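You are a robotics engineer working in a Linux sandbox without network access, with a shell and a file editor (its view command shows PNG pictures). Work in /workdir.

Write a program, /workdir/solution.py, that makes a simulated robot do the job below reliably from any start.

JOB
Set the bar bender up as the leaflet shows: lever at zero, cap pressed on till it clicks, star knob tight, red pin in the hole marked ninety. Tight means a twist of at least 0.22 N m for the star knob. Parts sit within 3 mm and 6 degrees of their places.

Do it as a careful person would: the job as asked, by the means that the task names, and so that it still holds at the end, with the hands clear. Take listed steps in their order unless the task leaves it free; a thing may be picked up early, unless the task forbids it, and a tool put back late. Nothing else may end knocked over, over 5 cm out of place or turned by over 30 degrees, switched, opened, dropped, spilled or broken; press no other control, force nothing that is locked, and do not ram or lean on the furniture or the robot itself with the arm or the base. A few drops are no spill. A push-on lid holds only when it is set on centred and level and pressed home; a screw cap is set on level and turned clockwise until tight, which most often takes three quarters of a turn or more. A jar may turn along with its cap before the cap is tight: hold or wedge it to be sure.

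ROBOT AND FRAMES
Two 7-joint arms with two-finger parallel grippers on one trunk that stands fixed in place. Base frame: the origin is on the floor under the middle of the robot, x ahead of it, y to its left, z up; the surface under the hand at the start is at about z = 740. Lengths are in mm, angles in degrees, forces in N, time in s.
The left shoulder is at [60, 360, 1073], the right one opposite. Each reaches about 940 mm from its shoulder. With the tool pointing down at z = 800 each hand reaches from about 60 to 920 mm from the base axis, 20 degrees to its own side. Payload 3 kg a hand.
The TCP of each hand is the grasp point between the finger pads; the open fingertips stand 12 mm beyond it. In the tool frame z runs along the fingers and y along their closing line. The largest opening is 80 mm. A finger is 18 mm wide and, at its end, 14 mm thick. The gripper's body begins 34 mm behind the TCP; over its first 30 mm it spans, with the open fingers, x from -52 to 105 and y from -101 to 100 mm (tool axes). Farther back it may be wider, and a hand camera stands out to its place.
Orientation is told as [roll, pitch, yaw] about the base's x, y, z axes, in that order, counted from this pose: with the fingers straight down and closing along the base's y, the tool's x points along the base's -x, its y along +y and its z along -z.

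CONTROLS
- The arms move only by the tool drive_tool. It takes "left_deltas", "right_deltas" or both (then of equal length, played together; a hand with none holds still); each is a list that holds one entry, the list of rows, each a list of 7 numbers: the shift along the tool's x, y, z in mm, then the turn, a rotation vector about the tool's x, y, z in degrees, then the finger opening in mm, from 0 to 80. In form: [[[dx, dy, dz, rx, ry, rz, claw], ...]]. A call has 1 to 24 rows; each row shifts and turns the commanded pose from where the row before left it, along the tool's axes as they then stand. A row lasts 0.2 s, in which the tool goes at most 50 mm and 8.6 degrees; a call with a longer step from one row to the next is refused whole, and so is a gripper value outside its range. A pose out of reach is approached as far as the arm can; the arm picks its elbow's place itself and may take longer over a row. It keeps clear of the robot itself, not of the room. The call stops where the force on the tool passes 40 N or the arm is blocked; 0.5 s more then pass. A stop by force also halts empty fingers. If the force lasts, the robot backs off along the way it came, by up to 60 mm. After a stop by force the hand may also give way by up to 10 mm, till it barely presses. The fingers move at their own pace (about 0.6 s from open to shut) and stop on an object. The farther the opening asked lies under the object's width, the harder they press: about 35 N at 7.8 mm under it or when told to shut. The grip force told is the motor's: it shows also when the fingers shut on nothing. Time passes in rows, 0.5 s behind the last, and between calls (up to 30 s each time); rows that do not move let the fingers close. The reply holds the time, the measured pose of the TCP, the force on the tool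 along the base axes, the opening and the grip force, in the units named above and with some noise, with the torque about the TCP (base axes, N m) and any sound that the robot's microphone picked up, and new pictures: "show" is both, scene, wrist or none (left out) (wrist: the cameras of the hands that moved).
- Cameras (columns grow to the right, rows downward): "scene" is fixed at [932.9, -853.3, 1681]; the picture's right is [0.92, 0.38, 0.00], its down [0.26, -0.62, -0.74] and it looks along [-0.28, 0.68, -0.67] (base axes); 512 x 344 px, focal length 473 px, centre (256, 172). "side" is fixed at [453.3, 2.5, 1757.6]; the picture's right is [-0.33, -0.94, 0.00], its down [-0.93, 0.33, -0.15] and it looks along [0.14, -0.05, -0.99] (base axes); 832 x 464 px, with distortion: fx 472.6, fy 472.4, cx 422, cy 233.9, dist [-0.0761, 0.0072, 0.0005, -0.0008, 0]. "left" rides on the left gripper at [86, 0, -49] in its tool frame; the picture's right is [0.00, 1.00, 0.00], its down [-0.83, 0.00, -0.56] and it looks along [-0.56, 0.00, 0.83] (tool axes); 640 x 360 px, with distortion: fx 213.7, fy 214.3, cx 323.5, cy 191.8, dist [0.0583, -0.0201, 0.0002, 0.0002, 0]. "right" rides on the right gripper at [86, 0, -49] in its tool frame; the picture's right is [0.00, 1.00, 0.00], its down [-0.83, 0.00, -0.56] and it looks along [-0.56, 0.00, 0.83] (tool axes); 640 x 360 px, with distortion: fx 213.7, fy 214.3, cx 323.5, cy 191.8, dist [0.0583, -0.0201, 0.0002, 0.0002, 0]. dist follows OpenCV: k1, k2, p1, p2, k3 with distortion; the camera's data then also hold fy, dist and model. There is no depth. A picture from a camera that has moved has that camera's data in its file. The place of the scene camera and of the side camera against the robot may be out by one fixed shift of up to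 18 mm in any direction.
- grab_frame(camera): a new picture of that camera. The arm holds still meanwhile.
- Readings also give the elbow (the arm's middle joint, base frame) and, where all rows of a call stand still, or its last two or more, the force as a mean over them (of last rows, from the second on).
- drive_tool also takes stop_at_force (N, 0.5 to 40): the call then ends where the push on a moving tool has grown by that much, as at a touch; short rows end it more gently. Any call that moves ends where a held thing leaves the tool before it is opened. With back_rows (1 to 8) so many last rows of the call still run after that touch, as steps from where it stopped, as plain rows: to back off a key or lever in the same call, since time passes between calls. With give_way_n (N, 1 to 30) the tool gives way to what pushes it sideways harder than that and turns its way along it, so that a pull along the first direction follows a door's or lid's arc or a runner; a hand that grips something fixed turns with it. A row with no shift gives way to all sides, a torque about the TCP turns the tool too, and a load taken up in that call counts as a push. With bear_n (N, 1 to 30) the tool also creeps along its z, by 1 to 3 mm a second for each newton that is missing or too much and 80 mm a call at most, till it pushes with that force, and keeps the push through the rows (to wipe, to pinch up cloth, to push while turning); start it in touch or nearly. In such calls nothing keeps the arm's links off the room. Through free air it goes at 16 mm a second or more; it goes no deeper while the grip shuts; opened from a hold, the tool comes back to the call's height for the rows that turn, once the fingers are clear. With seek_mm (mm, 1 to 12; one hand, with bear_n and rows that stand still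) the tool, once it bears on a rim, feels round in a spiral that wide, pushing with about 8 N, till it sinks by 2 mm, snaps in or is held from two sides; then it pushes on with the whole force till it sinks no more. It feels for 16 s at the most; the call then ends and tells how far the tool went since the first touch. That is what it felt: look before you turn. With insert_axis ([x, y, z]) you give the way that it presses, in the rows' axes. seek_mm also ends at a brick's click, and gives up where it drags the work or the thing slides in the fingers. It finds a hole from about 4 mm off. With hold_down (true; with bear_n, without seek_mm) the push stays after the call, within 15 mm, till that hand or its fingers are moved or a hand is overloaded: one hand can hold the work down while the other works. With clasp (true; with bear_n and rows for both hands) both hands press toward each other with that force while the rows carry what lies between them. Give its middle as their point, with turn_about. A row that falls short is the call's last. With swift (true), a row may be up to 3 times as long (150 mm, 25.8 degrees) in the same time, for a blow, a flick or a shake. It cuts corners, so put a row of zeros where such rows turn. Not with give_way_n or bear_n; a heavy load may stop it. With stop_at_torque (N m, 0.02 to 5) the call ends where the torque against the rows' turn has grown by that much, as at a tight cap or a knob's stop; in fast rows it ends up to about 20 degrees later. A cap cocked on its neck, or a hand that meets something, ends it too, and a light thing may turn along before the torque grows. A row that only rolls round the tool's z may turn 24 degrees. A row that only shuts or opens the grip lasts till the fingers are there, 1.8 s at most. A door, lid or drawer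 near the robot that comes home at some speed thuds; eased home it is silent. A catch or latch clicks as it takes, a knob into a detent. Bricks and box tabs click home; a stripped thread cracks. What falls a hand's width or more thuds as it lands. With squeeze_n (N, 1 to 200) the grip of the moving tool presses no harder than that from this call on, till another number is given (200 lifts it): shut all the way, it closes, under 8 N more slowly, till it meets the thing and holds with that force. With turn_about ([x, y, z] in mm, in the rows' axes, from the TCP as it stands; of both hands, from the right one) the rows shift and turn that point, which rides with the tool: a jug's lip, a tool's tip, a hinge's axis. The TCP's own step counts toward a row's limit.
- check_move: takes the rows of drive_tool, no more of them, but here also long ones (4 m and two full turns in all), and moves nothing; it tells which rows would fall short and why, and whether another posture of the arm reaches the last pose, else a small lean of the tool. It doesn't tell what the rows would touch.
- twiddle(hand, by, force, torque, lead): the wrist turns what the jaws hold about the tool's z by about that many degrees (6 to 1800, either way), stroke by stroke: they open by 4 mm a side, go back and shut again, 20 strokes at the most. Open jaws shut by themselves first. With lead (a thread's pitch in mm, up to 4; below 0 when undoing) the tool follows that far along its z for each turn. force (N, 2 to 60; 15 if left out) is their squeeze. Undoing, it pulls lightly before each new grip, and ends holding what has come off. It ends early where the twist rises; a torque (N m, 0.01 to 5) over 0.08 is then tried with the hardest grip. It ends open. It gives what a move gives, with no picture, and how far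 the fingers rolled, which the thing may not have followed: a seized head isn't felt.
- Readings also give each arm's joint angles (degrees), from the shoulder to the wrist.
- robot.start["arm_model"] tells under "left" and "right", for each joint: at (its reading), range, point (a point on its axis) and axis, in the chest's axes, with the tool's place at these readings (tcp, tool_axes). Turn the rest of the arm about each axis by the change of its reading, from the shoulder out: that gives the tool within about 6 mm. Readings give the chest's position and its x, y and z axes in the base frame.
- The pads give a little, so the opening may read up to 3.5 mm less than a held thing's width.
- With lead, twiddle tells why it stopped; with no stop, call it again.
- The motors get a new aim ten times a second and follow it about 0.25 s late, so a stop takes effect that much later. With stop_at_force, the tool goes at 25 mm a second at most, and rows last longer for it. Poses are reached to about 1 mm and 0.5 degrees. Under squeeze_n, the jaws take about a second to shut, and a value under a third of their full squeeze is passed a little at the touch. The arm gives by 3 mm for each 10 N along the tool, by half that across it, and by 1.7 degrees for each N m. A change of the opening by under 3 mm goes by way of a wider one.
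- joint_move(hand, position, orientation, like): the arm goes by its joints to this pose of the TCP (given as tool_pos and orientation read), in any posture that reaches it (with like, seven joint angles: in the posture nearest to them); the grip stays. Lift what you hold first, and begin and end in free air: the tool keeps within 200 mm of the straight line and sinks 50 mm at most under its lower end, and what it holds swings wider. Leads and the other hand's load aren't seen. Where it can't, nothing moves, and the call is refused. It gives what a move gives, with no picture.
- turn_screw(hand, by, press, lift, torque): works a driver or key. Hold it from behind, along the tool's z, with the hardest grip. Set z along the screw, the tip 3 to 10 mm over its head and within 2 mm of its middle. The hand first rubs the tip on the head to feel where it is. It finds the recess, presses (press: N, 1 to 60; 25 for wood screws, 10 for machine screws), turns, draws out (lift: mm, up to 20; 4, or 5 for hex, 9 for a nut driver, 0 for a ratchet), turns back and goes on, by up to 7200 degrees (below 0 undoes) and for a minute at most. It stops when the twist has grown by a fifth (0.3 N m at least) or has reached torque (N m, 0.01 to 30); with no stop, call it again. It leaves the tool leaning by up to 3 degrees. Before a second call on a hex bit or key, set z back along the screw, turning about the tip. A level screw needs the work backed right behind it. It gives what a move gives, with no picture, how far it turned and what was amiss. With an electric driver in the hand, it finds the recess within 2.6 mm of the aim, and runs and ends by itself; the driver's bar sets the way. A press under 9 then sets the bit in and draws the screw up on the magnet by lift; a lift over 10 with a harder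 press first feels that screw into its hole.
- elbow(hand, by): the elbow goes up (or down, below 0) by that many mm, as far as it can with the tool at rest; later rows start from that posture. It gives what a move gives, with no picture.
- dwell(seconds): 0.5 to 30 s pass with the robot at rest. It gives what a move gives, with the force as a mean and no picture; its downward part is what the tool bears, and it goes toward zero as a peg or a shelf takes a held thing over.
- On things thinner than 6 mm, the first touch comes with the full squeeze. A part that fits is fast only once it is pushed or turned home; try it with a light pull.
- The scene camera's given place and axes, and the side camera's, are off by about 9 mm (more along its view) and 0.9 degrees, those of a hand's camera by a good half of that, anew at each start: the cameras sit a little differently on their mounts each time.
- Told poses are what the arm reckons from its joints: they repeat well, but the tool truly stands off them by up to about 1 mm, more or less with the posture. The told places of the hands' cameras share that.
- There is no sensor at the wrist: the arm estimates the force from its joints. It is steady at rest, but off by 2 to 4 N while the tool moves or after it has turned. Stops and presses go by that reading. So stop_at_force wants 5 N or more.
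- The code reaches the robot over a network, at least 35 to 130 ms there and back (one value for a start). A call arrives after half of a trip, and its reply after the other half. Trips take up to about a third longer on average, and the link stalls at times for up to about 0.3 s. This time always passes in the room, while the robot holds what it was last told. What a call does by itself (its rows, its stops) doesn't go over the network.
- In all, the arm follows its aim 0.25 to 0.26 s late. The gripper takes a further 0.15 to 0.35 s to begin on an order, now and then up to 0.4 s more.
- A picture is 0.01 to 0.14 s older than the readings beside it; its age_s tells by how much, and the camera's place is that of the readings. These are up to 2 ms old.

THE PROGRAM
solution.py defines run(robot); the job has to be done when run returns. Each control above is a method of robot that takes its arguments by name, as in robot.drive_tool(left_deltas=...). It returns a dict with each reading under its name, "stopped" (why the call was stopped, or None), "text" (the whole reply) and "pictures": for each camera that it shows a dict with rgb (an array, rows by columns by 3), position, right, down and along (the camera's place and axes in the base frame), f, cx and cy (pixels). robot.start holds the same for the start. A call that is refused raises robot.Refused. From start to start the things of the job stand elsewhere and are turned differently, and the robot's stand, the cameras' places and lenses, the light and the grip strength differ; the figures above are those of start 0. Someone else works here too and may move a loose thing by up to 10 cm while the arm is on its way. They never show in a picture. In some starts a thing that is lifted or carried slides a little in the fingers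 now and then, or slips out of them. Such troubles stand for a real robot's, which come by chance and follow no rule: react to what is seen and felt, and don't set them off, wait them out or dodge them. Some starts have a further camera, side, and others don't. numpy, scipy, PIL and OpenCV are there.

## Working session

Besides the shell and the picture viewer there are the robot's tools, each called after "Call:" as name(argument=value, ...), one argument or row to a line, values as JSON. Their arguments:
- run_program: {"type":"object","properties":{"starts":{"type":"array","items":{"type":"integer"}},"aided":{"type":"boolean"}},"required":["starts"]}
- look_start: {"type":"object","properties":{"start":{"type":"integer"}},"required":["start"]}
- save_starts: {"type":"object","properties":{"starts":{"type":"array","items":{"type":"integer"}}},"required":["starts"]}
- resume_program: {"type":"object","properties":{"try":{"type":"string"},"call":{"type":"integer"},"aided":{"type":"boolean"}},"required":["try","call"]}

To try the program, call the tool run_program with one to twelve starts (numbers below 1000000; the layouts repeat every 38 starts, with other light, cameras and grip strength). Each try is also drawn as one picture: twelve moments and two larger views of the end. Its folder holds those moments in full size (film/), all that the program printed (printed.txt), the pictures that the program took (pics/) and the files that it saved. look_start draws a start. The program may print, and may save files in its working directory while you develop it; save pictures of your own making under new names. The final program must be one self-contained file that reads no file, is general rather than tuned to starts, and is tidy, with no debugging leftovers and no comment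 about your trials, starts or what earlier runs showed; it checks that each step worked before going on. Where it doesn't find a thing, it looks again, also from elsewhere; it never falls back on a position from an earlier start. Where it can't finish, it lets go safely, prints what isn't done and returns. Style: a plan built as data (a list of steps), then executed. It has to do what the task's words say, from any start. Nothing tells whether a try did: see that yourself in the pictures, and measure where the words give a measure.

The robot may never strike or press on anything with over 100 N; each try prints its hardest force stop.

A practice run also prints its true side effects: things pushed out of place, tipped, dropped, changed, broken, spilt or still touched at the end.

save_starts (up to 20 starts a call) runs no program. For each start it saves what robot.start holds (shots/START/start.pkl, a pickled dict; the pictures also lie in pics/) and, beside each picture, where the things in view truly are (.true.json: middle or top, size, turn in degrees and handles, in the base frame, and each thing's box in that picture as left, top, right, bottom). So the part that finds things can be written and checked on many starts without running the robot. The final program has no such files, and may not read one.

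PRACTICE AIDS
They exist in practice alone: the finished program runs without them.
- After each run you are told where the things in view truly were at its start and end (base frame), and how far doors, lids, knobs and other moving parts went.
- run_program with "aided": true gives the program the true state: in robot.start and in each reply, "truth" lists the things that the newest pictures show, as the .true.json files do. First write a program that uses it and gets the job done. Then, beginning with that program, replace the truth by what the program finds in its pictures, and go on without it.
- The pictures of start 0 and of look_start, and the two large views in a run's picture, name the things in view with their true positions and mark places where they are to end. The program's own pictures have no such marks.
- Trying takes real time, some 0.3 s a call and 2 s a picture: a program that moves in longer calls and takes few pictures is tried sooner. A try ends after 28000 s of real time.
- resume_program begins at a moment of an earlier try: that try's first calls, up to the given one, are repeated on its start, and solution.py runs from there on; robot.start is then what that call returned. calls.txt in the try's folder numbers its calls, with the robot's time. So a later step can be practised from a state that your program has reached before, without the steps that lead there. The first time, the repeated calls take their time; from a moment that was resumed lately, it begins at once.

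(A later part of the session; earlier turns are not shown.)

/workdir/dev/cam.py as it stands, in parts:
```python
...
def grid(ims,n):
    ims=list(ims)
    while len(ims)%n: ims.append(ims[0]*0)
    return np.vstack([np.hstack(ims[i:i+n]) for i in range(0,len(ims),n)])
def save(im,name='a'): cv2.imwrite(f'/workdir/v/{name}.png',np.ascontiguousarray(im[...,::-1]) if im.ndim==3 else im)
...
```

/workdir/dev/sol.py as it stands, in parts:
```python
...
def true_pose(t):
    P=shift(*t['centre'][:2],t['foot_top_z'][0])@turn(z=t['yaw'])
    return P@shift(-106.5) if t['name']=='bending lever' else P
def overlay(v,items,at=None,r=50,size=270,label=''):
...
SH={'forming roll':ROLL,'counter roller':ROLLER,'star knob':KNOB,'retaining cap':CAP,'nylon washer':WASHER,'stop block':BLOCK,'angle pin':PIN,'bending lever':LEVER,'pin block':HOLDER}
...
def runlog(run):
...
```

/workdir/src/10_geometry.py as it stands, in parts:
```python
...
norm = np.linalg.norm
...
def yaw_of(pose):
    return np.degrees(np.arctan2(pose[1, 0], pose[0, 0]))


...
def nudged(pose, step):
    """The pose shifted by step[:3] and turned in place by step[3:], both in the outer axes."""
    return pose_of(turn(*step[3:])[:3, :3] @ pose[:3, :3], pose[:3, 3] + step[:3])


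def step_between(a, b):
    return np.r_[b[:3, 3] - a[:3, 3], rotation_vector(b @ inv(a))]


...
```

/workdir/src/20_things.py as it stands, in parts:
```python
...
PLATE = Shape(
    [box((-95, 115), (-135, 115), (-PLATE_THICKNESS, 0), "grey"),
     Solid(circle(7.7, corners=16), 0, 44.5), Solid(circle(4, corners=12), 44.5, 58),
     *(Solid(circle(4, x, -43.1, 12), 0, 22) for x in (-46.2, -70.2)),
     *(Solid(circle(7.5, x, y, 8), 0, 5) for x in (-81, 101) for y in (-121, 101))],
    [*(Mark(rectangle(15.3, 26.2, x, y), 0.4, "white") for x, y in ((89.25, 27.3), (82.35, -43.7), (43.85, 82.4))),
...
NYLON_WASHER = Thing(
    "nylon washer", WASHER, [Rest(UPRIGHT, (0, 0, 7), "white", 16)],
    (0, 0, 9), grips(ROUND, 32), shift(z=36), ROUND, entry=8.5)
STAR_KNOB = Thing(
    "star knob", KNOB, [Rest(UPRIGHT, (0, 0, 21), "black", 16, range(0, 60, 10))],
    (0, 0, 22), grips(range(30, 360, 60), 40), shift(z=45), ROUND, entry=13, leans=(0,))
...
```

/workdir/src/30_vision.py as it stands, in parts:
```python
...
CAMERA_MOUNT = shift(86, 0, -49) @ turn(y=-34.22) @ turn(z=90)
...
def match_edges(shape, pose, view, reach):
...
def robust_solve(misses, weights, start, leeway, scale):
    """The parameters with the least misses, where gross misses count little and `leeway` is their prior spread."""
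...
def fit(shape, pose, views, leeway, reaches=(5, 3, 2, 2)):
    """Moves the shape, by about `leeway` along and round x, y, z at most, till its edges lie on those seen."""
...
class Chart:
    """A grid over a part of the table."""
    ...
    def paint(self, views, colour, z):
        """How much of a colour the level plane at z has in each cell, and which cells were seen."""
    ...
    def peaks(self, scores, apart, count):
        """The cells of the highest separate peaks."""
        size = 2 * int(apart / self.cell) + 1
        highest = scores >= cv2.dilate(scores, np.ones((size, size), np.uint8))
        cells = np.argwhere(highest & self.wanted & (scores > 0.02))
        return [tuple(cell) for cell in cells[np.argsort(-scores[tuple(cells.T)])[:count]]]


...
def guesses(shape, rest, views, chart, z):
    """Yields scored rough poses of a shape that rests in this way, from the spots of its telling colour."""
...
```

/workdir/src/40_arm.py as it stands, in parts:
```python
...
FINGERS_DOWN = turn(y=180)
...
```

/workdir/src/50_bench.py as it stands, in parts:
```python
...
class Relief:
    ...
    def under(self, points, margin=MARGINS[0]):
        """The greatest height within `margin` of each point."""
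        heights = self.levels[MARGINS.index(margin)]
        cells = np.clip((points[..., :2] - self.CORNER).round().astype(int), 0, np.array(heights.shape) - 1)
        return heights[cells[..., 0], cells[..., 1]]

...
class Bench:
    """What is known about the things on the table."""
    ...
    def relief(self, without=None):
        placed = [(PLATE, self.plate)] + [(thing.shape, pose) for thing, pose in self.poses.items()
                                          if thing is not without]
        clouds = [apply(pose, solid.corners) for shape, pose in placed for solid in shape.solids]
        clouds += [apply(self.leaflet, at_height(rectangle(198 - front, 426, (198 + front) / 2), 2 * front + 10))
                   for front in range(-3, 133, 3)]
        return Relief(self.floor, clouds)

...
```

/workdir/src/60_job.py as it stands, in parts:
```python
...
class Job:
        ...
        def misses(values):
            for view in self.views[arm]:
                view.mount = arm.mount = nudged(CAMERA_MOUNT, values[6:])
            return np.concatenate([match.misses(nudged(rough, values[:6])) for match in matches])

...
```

```bash
cd /workdir; cat src/60_job.py dev/hooks.py dev/sol.py build.sh
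```

```text
# ---------------------------------------------------------------- the work

IN_FINGERS = (6, 0.3, 6, 0, 0, 0)


class Job:
    """The robot at the bench, with the skills that the plan is made of."""

    def __init__(self, robot):
        self.link = Link(robot)
        self.arms = [Arm(self.link, side) for side in ("left", "right")]
        self.bench = Bench()
        self.views = []

    # ------------------------------------------------------------ getting about

    def travel(self, arm, goal):
        relief = self.bench.relief(arm.hold and arm.hold.thing)
        arm.move(*route(arm, relief, goal), pace=28 if arm.hold else 45)

    def park(self, arm):
        place = tool_pose((arm.shoulder[0] + 330, arm.shoulder[1] + 170 * arm.outward, self.bench.floor + 330))
        if norm(step_between(arm.aim, place)) > 10:
            self.travel(arm, place)

    def make_way_for(self, arm):
        for other in self.arms:
            if other is not arm:
                self.park(other)

    def look_at(self, arm, point, yaw, lean, distance):
        """A view of the point from about this side and distance, as near as the hand can safely come."""
        sight = tool_pose(point, yaw, lean) @ CAMERA_MOUNT
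        wanted = pose_of(sight[:3, :3], point) @ shift(z=-distance) @ inv(CAMERA_MOUNT)
        homeward = unit((arm.shoulder - point) * (1, 1, 0)) + 0.3 * Z
        relief = self.bench.relief()
        for back in range(0, 400, 10):
            pose = shift(*back * homeward) @ wanted
            if arm.posture(pose)[1] > 25 and relief.room(hand_points(arm, pose, WIDE_OPEN) - 25 * Z) == MARGINS[-1]:
                arm.claw = WIDE_OPEN
                self.travel(arm, pose)
                return arm.look()
        raise Setback("no place to look from")

    # ------------------------------------------------------------ getting to know the bench

    def find_fixtures(self):
        views = [arm.view_of(self.link.robot.start) for arm in self.arms]
        self.bench.plate = best_of(find_fixture(BASE, view, TABLE_Z + PLATE_THICKNESS) for view in views)[1]
        self.bench.leaflet = best_of(find_fixture(SHEET, view, TABLE_Z) for view in views)[1]
        self.bench.plate, self.bench.leaflet = level(self.bench.plate), level(self.bench.leaflet)
        self.views = {arm: [view] for arm, view in zip(self.arms, views)}

    def calibrate(self, arm):
        """Finds how the camera sits on the hand, from views of the plate; returns the plate's pose for this arm."""
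        rough, matches = self.bench.plate, []
        for yaw, lean, distance in ((30, 0, 235), (-20, 25, 240), (-70, 0, 200), (-100, 25, 235), (-150, 0, 220),
                                    (-20, -8, 200)):
            view = self.look_at(arm, apply(rough, (10, -10, 0)), yaw * arm.outward, lean, distance)
            rating, seen = fit_nearby(PLATE, rough, view)
            seen = fit(PLATE, seen, [view], (5, 5, 5, 2, 2, 2), (2, 2))
            trace("calib", rating, seen)
            self.views[arm].append(view)
            if rating > 0.5:
                matches.append(match_edges(PLATE, seen, view, 2))
        if len(matches) < 4:
            raise Setback(f"the {arm.side} camera does not make out the plate")

        def misses(values):
            for view in self.views[arm]:
                view.mount = arm.mount = nudged(CAMERA_MOUNT, values[6:])
            return np.concatenate([match.misses(nudged(rough, values[:6])) for match in matches])

        values, weights = np.zeros(12), np.concatenate([match.weights for match in matches])
        for scale in (20, 3, 1, 1):
            values = robust_solve(misses, weights, values, (20, 20, 20, 0, 0, 5, 5, 5, 5, 1, 1, 1), scale)
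        trace("mount", values[6:], nudged(rough, values[:6]), np.median(abs(misses(values))))
        misses(values)
        return nudged(rough, values[:6])

    def survey(self):
        bench, plates = self.bench, []
        for arm in self.arms:
            self.make_way_for(arm)
            for x, y, yaw in ((560, 260, 0), (780, 310, -30)):
                point = np.array([x, bench.plate[1, 3] + y * arm.outward, bench.floor])
                self.views[arm].append(self.look_at(arm, point, yaw * arm.outward, 0, 290))
            plates.append(self.calibrate(arm))
        bench.plate = nudged(plates[0], step_between(*plates) / 2)
        for arm, plate in zip(self.arms, plates):
            arm.offset = bench.plate[:3, 3] - plate[:3, 3]
            arm.aim = shift(*arm.offset) @ arm.aim
            for view in self.views[arm]:
                view.tool = shift(*arm.offset) @ view.tool
        views = sum(self.views.values(), [])
        bench.leaflet = fit(LEAFLET, shift(z=bench.floor - bench.leaflet[2, 3]) @ bench.leaflet, views,
                            (15, 15, 1, 0, 0, 3), (8, 5, 3))
        trace("leaflet", bench.leaflet)
        for thing in THINGS:
            bench.find(thing, views)

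    # ------------------------------------------------------------ taking a part

    def still_there(self, thing, views):
        """Refines a part's pose from close views; tells whether it stands where it was thought to."""
        known = self.bench.poses[thing]
        pose = fit(thing.shape, known, views, (5, 5, 1, 0, 0, 0 if len(thing.grips) > 10 else 5), (6, 4, 2, 2))
        rating = rate(thing.shape, pose, views[-1:])
        trace("near", thing.name, rating, pose, step_between(known, pose))
        if rating < 0.4 or norm(step_between(known, pose)) > 8:
            return False
        self.bench.poses[thing] = pose
        return True

    def pick(self, thing, transfer):
        """Takes the part up as planned; returns False if it turns out to have been moved."""
        arm, bench = transfer.arm, self.bench
        grasp = inv(bench.poses[thing]) @ transfer.take.pose
        top = apply(bench.poses[thing], thing.shape.corners)[:, 2].max()
        over = top + FINGERTIP + 8 - transfer.take.pose[2, 3]
        self.make_way_for(arm)
        arm.claw = WIDE_OPEN
        self.travel(arm, shift(z=max(over + 35, bench.floor + 100 - transfer.take.pose[2, 3])) @ transfer.take.pose)
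        views = [arm.look()]
        if not self.still_there(thing, views):
            return False
        arm.set_claw(transfer.take.opening)
        arm.move(shift(z=over) @ bench.poses[thing] @ grasp, pace=15)
        views.append(arm.look())
        if not self.still_there(thing, views):
            return False
        if self.lower(arm, bench.poses[thing] @ grasp, 12):
            raise Setback(f"the fingers met something on the way down to the {thing.name}")
        arm.set_claw(0)
        trace("grip", arm.opening, arm.reading("gripper_force"), step_between(bench.poses[thing] @ grasp, arm.pose))
        if abs(arm.opening - transfer.width + 1.5) > 4.5:
            raise Setback(f"the fingers did not close on the {thing.name}")
        arm.hold = Hold(thing, inv(arm.pose) @ bench.poses.pop(thing), arm.opening)
        self.measure_hold(arm, (3, 1, 0.2, 0, 0, 0 if len(thing.grips) > 10 else 3))
        return True

    def measure_hold(self, arm, leeway):
        hold = arm.hold
        view = arm.look().seen_from(arm.pose)
        pose = fit(hold.thing.shape, hold.pose, [view], leeway, (8, 5, 3, 2))
        free = fit(hold.thing.shape, hold.pose, [view], (5, 5, 5, 0, 5, 0), (8, 5, 3, 2))
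        trace("hold", rate(hold.thing.shape, pose, [view]), pose[:3, 3], step_between(hold.pose, pose),
              "free", step_between(hold.pose, free), arm.opening)
        hold.pose = pose

    # ------------------------------------------------------------ setting it in its place

    def lower(self, arm, goal, force):
        """Creeps to the goal; tells whether a touch ended the move."""
        reply = arm.drive(arm.track(arm.aim, goal, 4, ease=False), stop_at_force=force)
        return bool(reply["stopped"])

    def line_up(self, arm, goal):
        """Lowers the held part to a pose in short stretches, taking out the error that each leaves."""
        tool = goal @ inv(arm.hold.pose)
        for height in (4, 0):
            stage = shift(z=height) @ tool
            self.lower(arm, stage, 10)
            trace("line", step_between(shift(z=height) @ goal, arm.pose @ arm.hold.pose))

    def fit_part(self, thing):
        bench = self.bench
        seat = bench.plate @ thing.seat
        if thing in (COUNTER_ROLLER, RETAINING_CAP):
            seat = bench.poses[BENDING_LEVER] @ inv(BENDING_LEVER.seat) @ thing.seat
        for _ in range(3):
            transfer = best_transfer(self.arms, bench.relief(thing), thing, bench.poses[thing],
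                                     [seat @ turn(z=yaw) for yaw in thing.alike])
            arm = transfer.arm
            trace("plan", thing.name, arm.side, transfer.cost, transfer.take.pose, transfer.take.opening, transfer.leave.pose)
            if self.pick(thing, transfer):
                break
            view = self.look_at(arm, bench.poses[thing][:3, 3], yaw_of(arm.aim @ FINGERS_DOWN), 0, 260)
            bench.find(thing, [view])
        goal = transfer.goal
        self.travel(arm, shift(z=thing.entry + 24) @ goal @ inv(arm.hold.pose))
        self.measure_hold(arm, (3, 1, 0.2, 0, 0, 0 if len(thing.grips) > 10 else 3))
        self.line_up(arm, shift(z=thing.entry + 2) @ goal)
        self.lower(arm, shift(z=-2) @ goal @ inv(arm.hold.pose), 8)
        trace("down", step_between(goal, arm.pose @ arm.hold.pose))
        if (arm.pose @ arm.hold.pose)[2, 3] - goal[2, 3] > 2 and thing is not BENDING_LEVER:
            arm.pause(3, bear_n=25 if thing is RETAINING_CAP else 10, seek_mm=3,
                      insert_axis=list(map(float, -arm.aim[2, :3])))
            trace("seek", step_between(goal, arm.pose @ arm.hold.pose))
        arm.look()
        if thing is STAR_KNOB:
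            for _ in range(3):
                self.link.call("twiddle", hand=arm.side, by=1080, force=20, torque=0.35, lead=1.25)
                arm.aim, arm.claw = arm.pose, arm.opening
                arm.look()
                break
        arm.set_claw(transfer.leave.opening)
        arm.hold = None
        arm.move(shift(z=45) @ arm.aim, pace=12)
        bench.poses[thing] = goal
        views = [arm.look(), self.look_at(arm, goal[:3, 3] + 10 * Z, -20 * arm.outward, 0, 190)]
        pose = fit(thing.shape, goal, views, (3, 3, 3, 0, 0, 5), (6, 4, 2, 2))
        trace("seated", thing.name, rate(thing.shape, pose, views), step_between(goal, pose))
        if thing is BENDING_LEVER:
            bench.poses[thing] = fit(thing.shape, goal, views, (0.3, 0.3, 0, 0, 0, 5), (6, 4, 2, 2))


def run(robot):
    job = Job(robot)
    job.find_fixtures()
    job.survey()
    for thing in (BENDING_LEVER, COUNTER_ROLLER, RETAINING_CAP, FORMING_ROLL, NYLON_WASHER, STAR_KNOB, STOP_BLOCK, ANGLE_PIN):
        job.fit_part(thing)

# ---- development hooks
import pickle as _pk, time as _tm, traceback as _tb
np.set_printoptions(suppress=True,precision=2,linewidth=200)
_LOG={'views':[],'calls':[]}; _S={'clock':0,'n':0}
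def _f(a):
    if isinstance(a,np.ndarray) and a.shape==(4,4):
        if a[2,2]<-.3: b=a@FINGERS_DOWN; return f"<{a[0,3]:.1f} {a[1,3]:.1f} {a[2,3]:.1f} yaw {np.degrees(np.arctan2(-b[0,1],b[1,1])):.1f} lean {np.degrees(np.arcsin(b[2,0])):.0f} v>"
        return f"<{a[0,3]:.1f} {a[1,3]:.1f} {a[2,3]:.1f} yaw {yaw_of(a):.1f}"+(f" tilt {angle_between(a[:3,2],Z):.0f}" if a[2,2]<.9998 else "")+">"
    if isinstance(a,np.ndarray) and a.ndim==1: return '['+' '.join(f'{v:.2f}' if abs(v)>.004 else '0' for v in a)+']'
    if isinstance(a,(float,np.floating)): return f'{a:.2f}'
    return str(a)
def trace(*a): print(f"{_S['clock']:.0f}s c{_S['n']} v{len(_LOG['views'])-1}",*map(_f,a),flush=True)
_call=Link.call
_STD=('left','right','chest','clock','stopped','text','truth','pictures','taken')
def _c(self,control,**k):
    _S['n']+=1
    r=_call(self,control,**k); _S['clock']=r.get('clock',_S['clock'])
    _LOG['calls'].append((control,k,{a:b for a,b in r.items() if a not in('pictures','text')}))
    ex={a:b for a,b in r.items() if not a.startswith(_STD) or (a.startswith(('left ','right ')) and 'joints allow' not in a)}
    ex={a:b for a,b in ex.items() if 'mean' not in a}
    if r['stopped'] or ex:
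        h=k.get('hand') or ('left' if 'left_deltas' in k else 'right')
        trace('  *',control,{a:b for a,b in k.items() if 'deltas' not in a and a!='insert_axis'},r['stopped'],ex,r.get(h+'_ft_force'),r.get(h+'_torque'),r.get(h+'_gripper_width'))
    if control=='grab_frame': _S['truth']=r.get('truth')
    return r
Link.call=_c
_vo=Arm.view_of
def _v(self,reply):
    v=_vo(self,reply)
    T={t['name']:t for t in reply.get('truth') or []}
    _LOG['views'].append(dict(side=self.side,n=_S['n'],told=shift(*-self.offset)@self.pose,opening=self.opening,truth=T,hold=self.hold and (self.hold.thing.name,self.hold.pose.copy()),pic={k:x for k,x in reply['pictures'][self.side].items() if k!='rgb'}))
    if self.hold and self.hold.thing.name in T:
        t=T[self.hold.thing.name];c=self.hold.thing.shape.corners;m=(c.min(0)+c.max(0))/2
        trace('  truth held',t['centre'],t['yaw'],'tilt',t['tilt'],'err(tool)',apply(inv(self.pose),t['centre'])-apply(self.hold.pose,m))
    return v
Arm.view_of=_v
_ji=Job.__init__
def _j(self,robot): _ji(self,robot); _S['job']=self
Job.__init__=_j
_run=run
def run(robot):
    t=_tm.time()
    try: _run(robot)
    except Exception: print(_tb.format_exc()[-1500:])
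    finally:
        j=_S['job'];_LOG['cal']={a.side:(a.mount,a.offset) for a in j.arms};_LOG['plate']=j.bench.plate;_LOG['leaflet']=j.bench.leaflet
        _pk.dump(_LOG,open('log.pkl','wb'));print('real',round(_tm.time()-t),'cpu',round(_tm.process_time()));print('.'*2200)
import glob as _g
exec(compile(''.join(open(f).read() for f in sorted(_g.glob('/workdir/src/*.py'))),'solution','exec'))
import pickle,json,time,sys
from cam import load,start,truth,grid,save
from base import rmat
np.set_printoptions(suppress=True,precision=2,linewidth=170)
def toolpose(rd,h): return pose_of(rmat(rd[h+'_orientation']),rd[h+'_tool_pos'])
def true_pose(t):
    P=shift(*t['centre'][:2],t['foot_top_z'][0])@turn(z=t['yaw'])
    return P@shift(-106.5) if t['name']=='bending lever' else P
def overlay(v,items,at=None,r=50,size=270,label=''):
    if at is None: s=size/640; M=np.array([[-s,0,s*639],[0,-s,s*359]]); sz=(size,int(360*s))
    else:
        u=v.project(np.array(at,float)); r=r*214/max(30,(inv(v.tool@v.mount)@[*at,1])[2]); s=size/2/r; M=np.array([[-s,0,s*(u[0]+r)],[0,-s,s*(u[1]+r)]]); sz=(size,size)
    im=cv2.warpAffine(v.rgb.astype(np.uint8),M,sz,flags=cv2.INTER_CUBIC)
    for k,(sh,P) in enumerate(items):
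        p,_=sh.seen_edges(P,v)
        for q in v.project(apply(P,p))@M[:,:2].T+M[:,2]:
            cv2.circle(im,(int(round(q[0])),int(round(q[1]))),0 if s<1.5 else 1,(0,255,0),-1)
    cv2.putText(im,label,(2,12),0,.42,(0,255,255),1)
    return im
SH={'forming roll':ROLL,'counter roller':ROLLER,'star knob':KNOB,'retaining cap':CAP,'nylon washer':WASHER,'stop block':BLOCK,'angle pin':PIN,'bending lever':LEVER,'pin block':HOLDER}
def trace(*a): print(*a)
def runlog(run):
    d=sorted(_g.glob(f'/workdir/runs/{int(run):03d}_*'))[0];L=pickle.load(open(d+'/log.pkl','rb'))
    fs=[f for f in sorted(_g.glob(d+'/pics/*.png'),key=lambda f:int(f.split('/')[-1].split('_')[0])) if '/000_' not in f and f.endswith(('left.png','right.png'))];k=0
    for e in L['views']:
        if e['n']==0: e['file']=f"{d}/pics/000_{e['side']}.png"
        else: e['file']=fs[k] if k<len(fs) else None;k+=1
    def V(i):
        e=L['views'][i];m,o=L['cal'][e['side']]
        v=View({**e['pic'],'rgb':cv2.imread(e['file'])[...,::-1]},shift(*o)@e['told'],m,e['opening']);v.e=e;return v
    L['V']=V;L['dir']=d;return L
cd /workdir; cat src/*.py dev/hooks.py > solution.py; python3 -c "import solution"
```

```bash
cd /workdir; grep -v '^\.\.\.' runs/005*/printed.txt; cat dev/cam.py | head -40; cd dev; python3 -c "
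from sol import *
L=runlog(5)
for i,e in enumerate(L['views']):
    P=e['told']@FINGERS_DOWN
    print(i,e['side'],e['n'],P[:3,3],round(yaw_of(P)),list(e['truth']))
print(json.dumps(L['views'][4]['truth'],indent=0)[:2500].replace('\n',' '))
"
```

```text
25s c11 v4 calib 0.79 <661.6 29.5 754.3 yaw 0.3>
30s c15 v5 calib 0.72 <659.2 25.4 756.3 yaw -0.1>
36s c19 v6 calib 0.90 <654.3 24.5 754.8 yaw 0.3>
41s c23 v7 calib 0.72 <651.6 25.6 756.5 yaw 0.2>
46s c26 v8 calib 0.86 <649.0 30.3 754.2 yaw 0.1>
54s c30 v9 calib 0.90 <659.0 25.7 753.8 yaw 0.2>
54s c30 v9 mount [6.40 2.10 -0.10 -0.20 -0.43 -0.19] <655.4 30.0 755.5 yaw 0.4> 0.35
75s c43 v12 calib 0.88 <655.7 29.0 753.0 yaw 0.3>
80s c47 v13 calib 0.69 <657.5 30.3 753.9 yaw 0.2>
85s c50 v14 calib 0.88 <656.5 30.6 753.1 yaw 0.4>
90s c53 v15 calib 0.74 <655.6 32.7 753.4 yaw 0.2>
94s c56 v16 calib 0.85 <654.1 31.3 752.7 yaw 0.4>
102s c59 v17 calib 0.89 <656.3 29.5 753.1 yaw 0.2>
102s c59 v17 mount [1.69 2.09 -2.57 -0.06 -0.16 0.65] <655.3 30.2 755.9 yaw -0.4> 0.34
102s c59 v17 leaflet <819.8 -6.9 744.1 yaw -4.3>
102s c59 v17 find bending lever 0.50 <496.7 -234.5 739.2 yaw 13.6>
102s c59 v17 find stop block 0.52 <795.8 -319.8 738.1 yaw 166.9>
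102s c59 v17 find pin block 0.54 <705.1 -320.9 739.9 yaw 0.1>
102s c59 v17 find forming roll 0.56 <466.9 289.7 739.5 yaw -2.1>
102s c59 v17 find counter roller 0.52 <517.7 -81.9 740.4 yaw 13.4>
102s c59 v17 find star knob 0.26 <451.7 -625.3 739.6 yaw -1.3>
102s c59 v17 find nylon washer 0.20 <1088.1 439.0 739.7 yaw 0.0>
102s c59 v17 find retaining cap 0.53 <590.4 192.2 739.7 yaw 6.6>
102s c59 v17 find angle pin 0.57 <826.6 -264.3 739.5 yaw 1.1>
102s c59 v17 plan bending lever right 3.53 <593.9 -211.0 752.7 yaw -166.4 lean 0 v> 38 <655.3 -69.9 769.2 yaw 90.0 lean 0 v>
127s c63 v18 near bending lever 0.06 <493.9 -238.9 738.7 yaw 14.9> [-2.85 -4.39 -0.47 0 0 1.27]
131s c67 v19 find bending lever 0.77 <453.7 -263.0 737.0 yaw 11.9>
Traceback (most recent call last):
  File "solution.py", line 1223, in run
    try: _run(robot)
         ~~~~^^^^^^^
  File "solution.py", line 1179, in run
    job.fit_part(thing)
    ~~~~~~~~~~~~^^^^^^^
  File "solution.py", line 1140, in fit_part
    arm = transfer.arm
          ^^^^^^^^^^^^
AttributeError: 'NoneType' object has no attribute 'arm'

real 156 cpu 42
import numpy as np, cv2, pickle, json, glob
def proj(p,P):
    Q=(np.asarray(P,float)-p['position'])@np.array([p['right'],p['down'],p['along']]).T
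    z=np.maximum(Q[...,2],1e-3); x=Q[...,0]/z; y=Q[...,1]/z
    if 'dist' in p:
        k1,k2,p1,p2,k3=p['dist']; r2=np.minimum(x*x+y*y,3.5); g=1+k1*r2+k2*r2*r2
        x,y=x*g+2*p1*x*y+p2*(r2+2*x*x),y*g+p1*(r2+2*y*y)+2*p2*x*y
    return np.stack([p['f']*x+p['cx'],p.get('fy',p['f'])*y+p['cy']],-1)
def top(p,z=750,x=(1050,350),y=(600,-650),res=2.5):
    X,Y=np.meshgrid(np.arange(x[0],x[1],-res),np.arange(y[0],y[1],-res),indexing='ij')
    uv=proj(p,np.stack([X,Y,X*0+z],-1)).astype(np.float32)
    return cv2.remap(p['rgb'],uv[...,0],uv[...,1],cv2.INTER_LINEAR)
def start(s): return pickle.load(open(f'/workdir/shots/{s}/start.pkl','rb'))
def truth(s):
    T={}
    for f in glob.glob(f'/workdir/shots/{s}/pics/*.true.json'):
        for t in json.load(open(f))['things']: T[t['name']]=t
    return T
def grid(ims,n):
    ims=list(ims)
    while len(ims)%n: ims.append(ims[0]*0)
    return np.vstack([np.hstack(ims[i:i+n]) for i in range(0,len(ims),n)])
def save(im,name='a'): cv2.imwrite(f'/workdir/v/{name}.png',np.ascontiguousarray(im[...,::-1]) if im.ndim==3 else im)
def load(run,pat='*'):
    out=[]
    for f in sorted(glob.glob(f'/workdir/runs/{run}*/{pat}.pkl')):
        d=pickle.load(open(f,'rb')); h,p=next(iter(d['pictures'].items())); p=dict(p); p['h']=h; p['name']=f.split('/')[-1][:-4]; p['rd']=d.get('hand'); p['truth']={t['name']:t for t in d.get('truth',[])}; out.append(p)
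    return out
def crop(p,P,r=60,s=3):
    u,v=proj(p,P); M=np.array([[-s,0,s*(u+r)],[0,-s,s*(v+r)]])
    return cv2.warpAffine(p['rgb'],M,(int(2*r*s),int(2*r*s)),flags=cv2.INTER_CUBIC)
0 left 0 [ 505.3  156.1 1064.7] 0 ['bending lever', 'counter roller', 'forming roll', 'nylon washer', 'stop block', 'angle pin', 'retaining cap', 'star knob', 'pin block']
1 right 0 [ 563.5 -281.5 1037.9] 0 ['bending lever', 'counter roller', 'forming roll', 'nylon washer', 'stop block', 'angle pin', 'retaining cap', 'star knob', 'pin block']
2 left 4 [482.6 286.5 929.4] 0 ['bending lever', 'counter roller', 'forming roll', 'nylon washer', 'stop block', 'angle pin', 'retaining cap', 'star knob']
3 left 8 [712.9 375.2 929.6] -30 ['bending lever', 'counter roller', 'forming roll', 'nylon washer', 'stop block', 'angle pin', 'retaining cap', 'star knob', 'leaflet']
4 left 11 [630.   -6.9 899.9] 30 ['bending lever', 'counter roller', 'forming roll', 'nylon washer', 'stop block', 'angle pin', 'retaining cap', 'star knob', 'leaflet', 'pin block']
5 left 15 [568.9  53.2 868.7] -20 ['bending lever', 'counter roller', 'forming roll', 'nylon washer', 'stop block', 'angle pin', 'retaining cap', 'star knob', 'leaflet', 'pin block']
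6 left 19 [660.9  41.9 871.1] -70 ['bending lever', 'counter roller', 'forming roll', 'nylon washer', 'stop block', 'angle pin', 'retaining cap', 'star knob', 'leaflet', 'pin block']
7 left 23 [688.  118.8 866.6] -100 ['bending lever', 'counter roller', 'forming roll', 'nylon washer', 'stop block', 'angle pin', 'retaining cap', 'star knob', 'leaflet']
8 left 26 [702.   35.5 886.8] -150 ['bending lever', 'counter roller', 'forming roll', 'nylon washer', 'stop block', 'angle pin', 'retaining cap', 'star knob', 'leaflet', 'pin block']
9 left 30 [659.9  19.7 872.8] -20 ['bending lever', 'counter roller', 'forming roll', 'nylon washer', 'stop block', 'angle pin', 'retaining cap', 'star knob', 'leaflet', 'pin block']
10 right 35 [ 482.9 -234.   929. ] 0 ['bending lever', 'counter roller', 'forming roll', 'nylon washer', 'stop block', 'angle pin', 'retaining cap', 'star knob', 'pin block']
11 right 39 [ 713.3 -323.4  928.8] 30 ['bending lever', 'counter roller', 'forming roll', 'nylon washer', 'stop block', 'angle pin', 'retaining cap', 'star knob', 'pin block', 'leaflet']
12 right 43 [629.9  38.8 899.6] -30 ['bending lever', 'counter roller', 'forming roll', 'nylon washer', 'stop block', 'angle pin', 'retaining cap', 'star knob', 'leaflet', 'pin block']
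13 right 47 [568.7 -21.  869.6] 20 ['bending lever', 'counter roller', 'forming roll', 'nylon washer', 'stop block', 'angle pin', 'retaining cap', 'star knob', 'leaflet', 'pin block']
14 right 50 [660.6 -10.4 870.8] 70 ['bending lever', 'counter roller', 'forming roll', 'nylon washer', 'stop block', 'angle pin', 'retaining cap', 'star knob', 'leaflet', 'pin block']
15 right 53 [687.9 -86.2 866.2] 100 ['bending lever', 'counter roller', 'forming roll', 'nylon washer', 'stop block', 'angle pin', 'retaining cap', 'star knob', 'leaflet', 'pin block']
16 right 56 [702.3  -3.3 886.6] 150 ['bending lever', 'counter roller', 'forming roll', 'nylon washer', 'stop block', 'angle pin', 'retaining cap', 'star knob', 'leaflet', 'pin block']
17 right 59 [660.3  12.5 873.4] 20 ['bending lever', 'counter roller', 'forming roll', 'nylon washer', 'stop block', 'angle pin', 'retaining cap', 'star knob', 'leaflet', 'pin block']
18 right 63 [ 593.9 -211.6  839.6] -166 ['bending lever', 'counter roller', 'forming roll', 'nylon washer', 'stop block', 'angle pin', 'retaining cap', 'star knob', 'pin block', 'leaflet']
19 right 67 [ 554.9 -220.8  905. ] -166 ['bending lever', 'counter roller', 'forming roll', 'nylon washer', 'stop block', 'angle pin', 'retaining cap', 'star knob', 'pin block', 'leaflet']
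{ "bending lever": { "name": "bending lever", "centre": [ 602.0, -209.0, 762.0 ], "size": [ 257.0, 44.0, 45.0 ], "yaw": 14.0, "tilt": 0, "foot_top_z": [ 740.0, 785.0 ] }, "counter roller": { "name": "counter roller", "centre": [ 516.0, -82.0, 753.0 ], "size": [ 36.0, 36.0, 26.0 ], "yaw": -50.0, "tilt": 0, "foot_top_z": [ 740.0, 766.0 ] }, "forming roll": { "name": "forming roll", "centre": [ 466.0, 290.0, 753.0 ], "size": [ 50.0, 50.0, 26.0 ], "yaw": -134.0, "tilt": 0, "foot_top_z": [ 740.0, 766.0 ] }, "nylon washer": { "name": "nylon washer", "centre": [ 594.0, 322.0, 744.0 ], "size": [ 32.0, 32.0, 9.0 ], "yaw": 59.0, "tilt": 0, "foot_top_z": [ 740.0, 749.0 ] }, "stop block": { "name": "stop block", "centre": [ 794.0, -319.0, 758.0 ], "size": [ 28.0, 48.0, 36.0 ], "yaw": -15.0, "tilt": 0, "foot_top_z": [ 740.0, 776.0 ] }, "angle pin": { "name": "angle pin", "centre": [ 828.0, -263.0, 768.0 ], "size": [ 22.0, 22.0, 56.0 ], "yaw": 100.0, "tilt": 0, "foot_top_z": [ 740.0, 796.0 ] }, "retaining cap": { "name": "retaining cap", "centre": [ 591.0, 193.0, 747.0 ], "size": [ 22.0, 22.0, 15.0 ], "yaw": 25.0, "tilt": 0, "foot_top_z": [ 740.0, 755.0 ] }, "star knob": { "name": "star knob", "centre": [ 699.0, 241.0, 754.0 ], "size": [ 40.0, 40.0, 28.0 ], "yaw": -171.0, "tilt": 0, "foot_top_z": [ 740.0, 768.0 ] }, "leaflet": { "name": "leaflet", "centre": [ 915.0, -12.0, 873.0 ], "size": [ 420.0, 193.0, 265.0 ], "yaw": -94.0, "tilt": 0, "foot_top_z": [ 740.0, 1005.0 ] }, "pin block": { "name": "pin block", "centre": [ 705.0, -320.0, 755.0 ], "size": [ 50.0, 50.0, 30.0 ], "yaw": -90.0, "tilt": 0, "foot_top_z": [ 740.0, 770.0 ] } }
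```

```bash
cd /workdir/dev; cat > t5.py <<'E'
from sol import *
L=runlog(5)
ims=[overlay(L['V'](i),[(PLATE,L['plate'])]+[(SH[n],true_pose(t)) for n,t in L['views'][i]['truth'].items() if n in SH],size=800,label=str(i)) for i in (2,3,6,14)]
save(grid(ims,2))
for i in list(range(4,10))+list(range(12,18)):
    v=L['V'](i); m=match_edges(PLATE,L['plate'],v,2); r=m.misses(L['plate'])
    p=fit(PLATE,L['plate'],[v],(5,5,5,2,2,2),(2,2)); m2=match_edges(PLATE,p,v,2)
    print(i,np.median(abs(r)).round(2),np.median(abs(m2.misses(p))).round(2),step_between(L['plate'],p), v.focal,v.centre,v.distortion*100)
E
python3 t5.py
```

```text
4 0.53 0.4 [ 0.23 -0.22 -0.    0.09 -0.09  0.53] [213.7 214.3] [323.5 191.8] [ 5.83 -2.01  0.02  0.02  0.  ]
5 0.47 0.39 [ 0.25  0.06 -0.33 -0.22 -0.09  0.18] [213.7 214.3] [323.5 191.8] [ 5.83 -2.01  0.02  0.02  0.  ]
6 0.47 0.24 [-0.02  0.27  0.05 -0.02  0.    0.44] [213.7 214.3] [323.5 191.8] [ 5.83 -2.01  0.02  0.02  0.  ]
7 0.45 0.25 [ 0.22 -0.19 -0.12  0.09 -0.    0.46] [213.7 214.3] [323.5 191.8] [ 5.83 -2.01  0.02  0.02  0.  ]
8 0.4 0.29 [-0.45  0.01 -0.29 -0.01 -0.24  0.32] [213.7 214.3] [323.5 191.8] [ 5.83 -2.01  0.02  0.02  0.  ]
9 0.47 0.23 [ 0.01  0.21 -0.06 -0.05 -0.16  0.33] [213.7 214.3] [323.5 191.8] [ 5.83 -2.01  0.02  0.02  0.  ]
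12 0.44 0.23 [-0.05  0.17 -0.07  0.02  0.04 -0.39] [213.7 214.3] [323.5 191.8] [ 5.83 -2.01  0.02  0.02  0.  ]
13 0.48 0.41 [-0.07  0.13  0.28  0.08 -0.03 -0.39] [213.7 214.3] [323.5 191.8] [ 5.83 -2.01  0.02  0.02  0.  ]
14 0.41 0.21 [ 0.03 -0.35  0.12 -0.02  0.04 -0.3 ] [213.7 214.3] [323.5 191.8] [ 5.83 -2.01  0.02  0.02  0.  ]
15 0.48 0.3 [ 0.07  0.22 -0.25  0.05  0.04 -0.37] [213.7 214.3] [323.5 191.8] [ 5.83 -2.01  0.02  0.02  0.  ]
16 0.51 0.3 [-0.49 -0.1  -0.29  0.09 -0.26 -0.27] [213.7 214.3] [323.5 191.8] [ 5.83 -2.01  0.02  0.02  0.  ]
17 0.53 0.2 [ 0.07  0.05  0.15 -0.08 -0.04 -0.41] [213.7 214.3] [323.5 191.8] [ 5.83 -2.01  0.02  0.02  0.  ]
```

View /workdir/v/a.png

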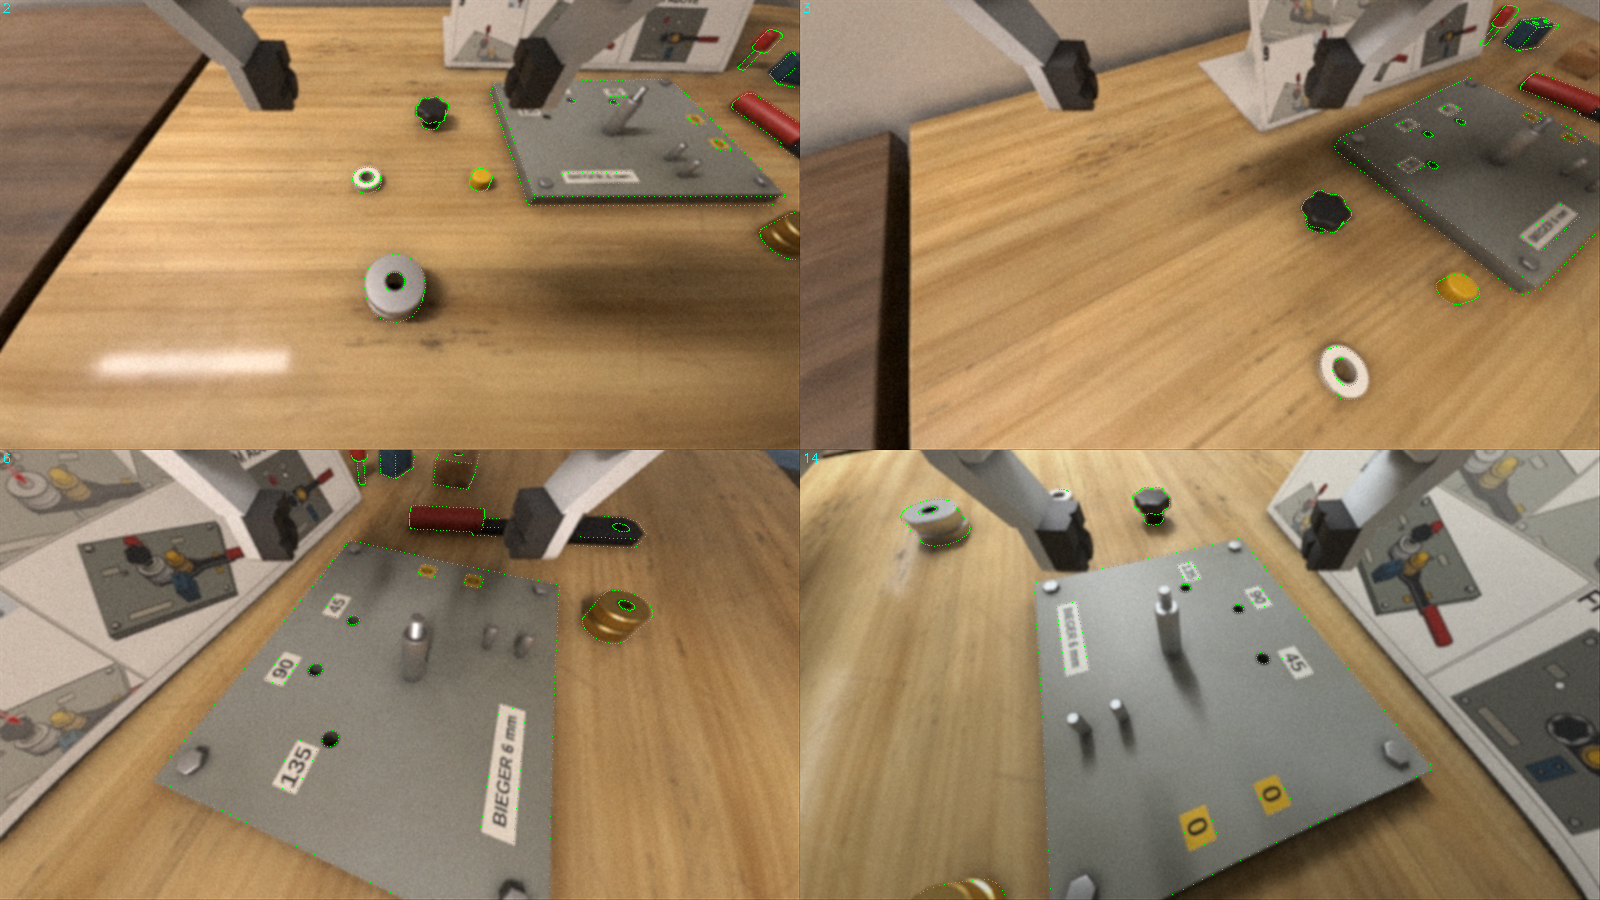

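```bash
cd /workdir/dev; cat > t6.py <<'E'
from sol import *
L=runlog(5)
for ids,extra in (([4,5,6,7,8,9],[0,2,3]),([12,13,14,15,16,17],[1,10,11])):
  for use in (ids,ids+extra,[ids[0],ids[2],ids[4]]+extra):
   for tl in (0,0.3):
    views=[L['V'](i) for i in use]; ms=[]
    for v in views:
        p=fit(PLATE,L['plate'],[v],(5,5,5,2,2,2),(4,2,2)); ms.append(match_edges(PLATE,p,v,2))
    rough=L['plate']
    def misses(values):
        for view in views: view.mount=nudged(CAMERA_MOUNT,values[6:])
        return np.concatenate([m.misses(nudged(rough,values[:6])) for m in ms])
    values,weights=np.zeros(12),np.concatenate([m.weights for m in ms])
    for scale in (20,3,1,1): values=robust_solve(misses,weights,values,(20,20,20,tl,tl,5,5,5,5,1,1,1),scale)
    print(len(use),tl,values,np.median(abs(misses(values))).round(2))
    if len(use)==9 and tl==0:
        for i,v in zip(use,views): print('   ',i,step_between(nudged(rough,values[:6]),fit(PLATE,nudged(rough,values[:6]),[v],(5,5,5,2,2,2),(2,2))))
E
python3 t6.py
```

```text
6 0 [ 0.    0.    0.01  0.   -0.    0.38  6.4   2.12 -0.11 -0.2  -0.43 -0.18] 0.34
6 0.3 [-0.02  0.08  0.05 -0.   -0.16  0.23  6.57  2.31 -0.1  -0.25 -0.48 -0.03] 0.33
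9 0 [ 0.14  0.09  0.05 -0.   -0.    0.04  6.16  2.93 -0.33 -0.19 -0.37  0.15] 0.35
    4 [ 0.19 -0.26  0.01  0.04 -0.05  0.15]
    5 [ 0.13 -0.01 -0.27 -0.08 -0.07 -0.17]
    6 [0.02 0.26 0.12 0.04 0.04 0.06]
    7 [ 0.12 -0.18 -0.13  0.13 -0.14  0.11]
    8 [-0.52 -0.02 -0.25  0.04 -0.29 -0.05]
    9 [ 0.03  0.26 -0.01 -0.09 -0.08 -0.04]
    0 [-0.15 -0.24  0.37 -0.16 -0.25 -0.09]
    2 [ 1.13 -1.04 -0.89 -0.26 -0.29 -0.05]
    3 [ 0.07  0.14 -0.31  0.01  0.05  0.03]
9 0.3 [ 0.09  0.15  0.12 -0.01 -0.14  0.03  6.36  2.86 -0.34 -0.22 -0.41  0.16] 0.34
6 0 [ 0.13  0.1  -2.67 -0.   -0.    0.08  6.17  3.04  2.32 -0.18 -0.35  0.14] 0.36
6 0.3 [ 0.09  0.16 -1.53 -0.08 -0.14  0.08  6.33  3.05  1.22 -0.2  -0.39  0.15] 0.34
6 0 [ 0.   -0.    0.    0.   -0.   -0.38  1.69  2.1  -2.58 -0.06 -0.16  0.65] 0.34
6 0.3 [-0.11 -0.16  0.12  0.13 -0.12 -0.21  2.11  1.64 -2.47 -0.08 -0.27  0.48] 0.33
9 0 [-0.07 -0.11 -0.06  0.   -0.   -0.09  1.73  1.59 -2.55 -0.04 -0.17  0.37] 0.39
    12 [-0.    0.28 -0.02  0.    0.04 -0.02]
    13 [-0.08  0.28  0.3  -0.05 -0.11 -0.05]
    14 [ 0.01 -0.31  0.16 -0.02  0.02  0.07]
    15 [-0.02  0.25 -0.23  0.08 -0.09 -0.04]
    16 [-0.52 -0.12 -0.24  0.11 -0.26  0.1 ]
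    17 [ 0.07  0.09  0.21 -0.05 -0.04 -0.05]
    1 [-1.   -1.75  1.96  0.03  0.16  0.06]
    10 [-0.07 -0.41  0.05  0.3   0.01  0.01]
    11 [ 0.71 -0.36 -0.03  0.23  0.2   0.03]
9 0.3 [-0.22 -0.29  0.16  0.23 -0.19 -0.01  2.36  1.5  -2.38 -0.02 -0.34  0.31] 0.35
6 0 [-0.19 -0.24  0.88  0.   -0.    0.01  2.08  1.79 -3.27  0.01 -0.27  0.34] 0.41
6 0.3 [-0.26 -0.36 -0.28  0.26 -0.18  0.06  2.48  1.56 -1.8  -0.   -0.38  0.29] 0.36
```

```bash
cd /workdir/dev; cat > t7.py <<'E'
from sol import *
L=runlog(5)
views=[L['V'](i) for i in range(18)]
b=Bench();b.plate,b.leaflet=L['plate'],L['leaflet']
ims=[]
for th in (STAR_KNOB,NYLON_WASHER):
    rest=th.rests[0]
    chart=Chart();chart.wanted=b.relief(th).under(chart.points)<b.floor+1
    amount,_=chart.paint(views,rest.colour,b.floor+rest.cue[2])
    blur=0.6*rest.size/chart.cell
    spots=cv2.GaussianBlur(amount,(0,0),blur)-cv2.GaussianBlur(amount,(0,0),2*blur)
    t=L['views'][2]['truth'][th.name]['centre']
    pk=chart.peaks(spots,rest.size,40)
    print([(k,chart.points[c][:2],spots[c].round(2)) for k,c in enumerate(pk) if norm(chart.points[c][:2]-t[:2])<30])
    g=sorted(guesses(th.shape,rest,views,chart,b.floor),key=lambda g:-g[0])
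    print([(round(float(s),2),p[:2,3].round().tolist()) for s,p in g if p is not None][:30],t)
    ims.append(np.dstack([amount*255,amount*255*chart.wanted,amount*255])[::-1,::-1].astype(np.uint8))
save(cv2.resize(grid(ims,2),None,fx=1.5,fy=1.5))
E
python3 t7.py
```

```text
[(1, array([708., 240.]), np.float32(0.27))]
[(0.93, [521.0, -231.0]), (0.92, [432.0, -689.0]), (0.92, [541.0, -622.0]), (0.91, [450.0, -623.0]), (0.91, [494.0, -234.0]), (0.91, [668.0, -623.0]), (0.9, [507.0, -613.0]), (0.88, [454.0, -611.0]), (0.86, [672.0, -609.0]), (0.61, [1013.0, 610.0]), (0.59, [854.0, 628.0]), (0.59, [838.0, 629.0]), (0.58, [316.0, -682.0]), (0.57, [764.0, 627.0]), (0.56, [654.0, 620.0]), (0.51, [357.0, -704.0]), (0.49, [343.0, -514.0]), (0.49, [287.0, -119.0]), (0.48, [351.0, -576.0]), (0.47, [290.0, -32.0]), (0.47, [358.0, -512.0]), (0.46, [700.0, 244.0]), (0.45, [621.0, -192.0]), (0.45, [750.0, -594.0]), (0.42, [528.0, 625.0]), (0.4, [907.0, 627.0]), (0.4, [371.0, -684.0]), (0.4, [1013.0, 665.0]), (0.39, [1028.0, 672.0]), (0.36, [784.0, -333.0])] [699.0, 241.0, 754.0]
[(0, array([594., 321.]), np.float32(0.32))]
[(1.0, [1098.0, 612.0]), (1.0, [1098.0, 435.0]), (1.0, [1098.0, 555.0]), (1.0, [1098.0, -168.0]), (1.0, [1029.0, -105.0]), (1.0, [651.0, -678.0]), (1.0, [1101.0, 351.0]), (0.99, [465.0, 297.0]), (0.99, [852.0, -225.0]), (0.99, [1033.0, -609.0]), (0.98, [547.0, -687.0]), (0.98, [1108.0, 261.0]), (0.96, [594.0, 321.0]), (0.96, [1108.0, 525.0]), (0.95, [1086.0, -321.0]), (0.94, [1086.0, 717.0]), (0.93, [600.0, -610.0]), (0.88, [765.0, -633.0]), (0.88, [1095.0, -570.0]), (0.86, [529.0, -606.0]), (0.85, [723.0, -613.0]), (0.85, [1108.0, -407.0]), (0.85, [1108.0, -453.0]), (0.82, [1108.0, -485.0]), (0.81, [1108.0, -512.0]), (0.79, [1108.0, -254.0]), (0.74, [1042.0, 727.0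]), (0.73, [498.0, 688.0]), (0.71, [536.0, 707.0]), (0.69, [420.0, -65.0])] [594.0, 322.0, 744.0]
```

View /workdir/v/a.png

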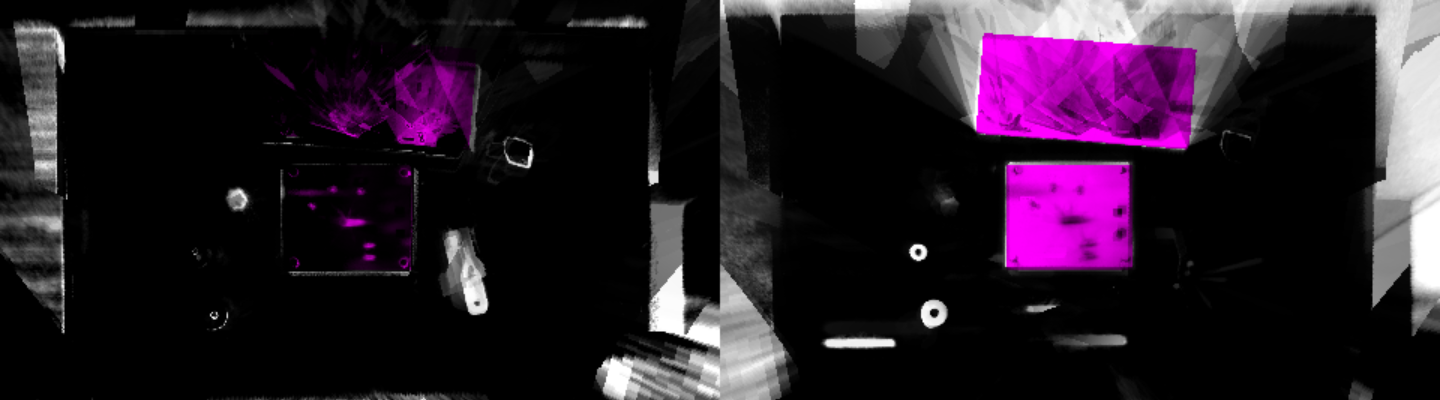

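```bash
cd /workdir; head -20 runs/005*/calls.txt; tail -3 runs/005*/calls.txt; ls runs/005*
```

```text
1 12.2 s drive_tool
2 14.5 s drive_tool
3 15.3 s drive_tool
4 15.5 s grab_frame
5 18.4 s drive_tool
6 19.2 s drive_tool
7 20.0 s drive_tool
8 20.2 s grab_frame
9 24.0 s drive_tool
10 24.8 s drive_tool
11 25.0 s grab_frame
12 28.6 s drive_tool
13 29.4 s drive_tool
14 30.3 s drive_tool
15 30.4 s grab_frame
16 34.2 s drive_tool
17 35.0 s drive_tool
18 35.9 s drive_tool
19 36.0 s grab_frame
20 39.3 s drive_tool
65 130.0 s drive_tool
66 130.8 s drive_tool
67 131.0 s grab_frame
calls.txt
film
film.png
log.pkl
pics
printed.txt
solution.py
```

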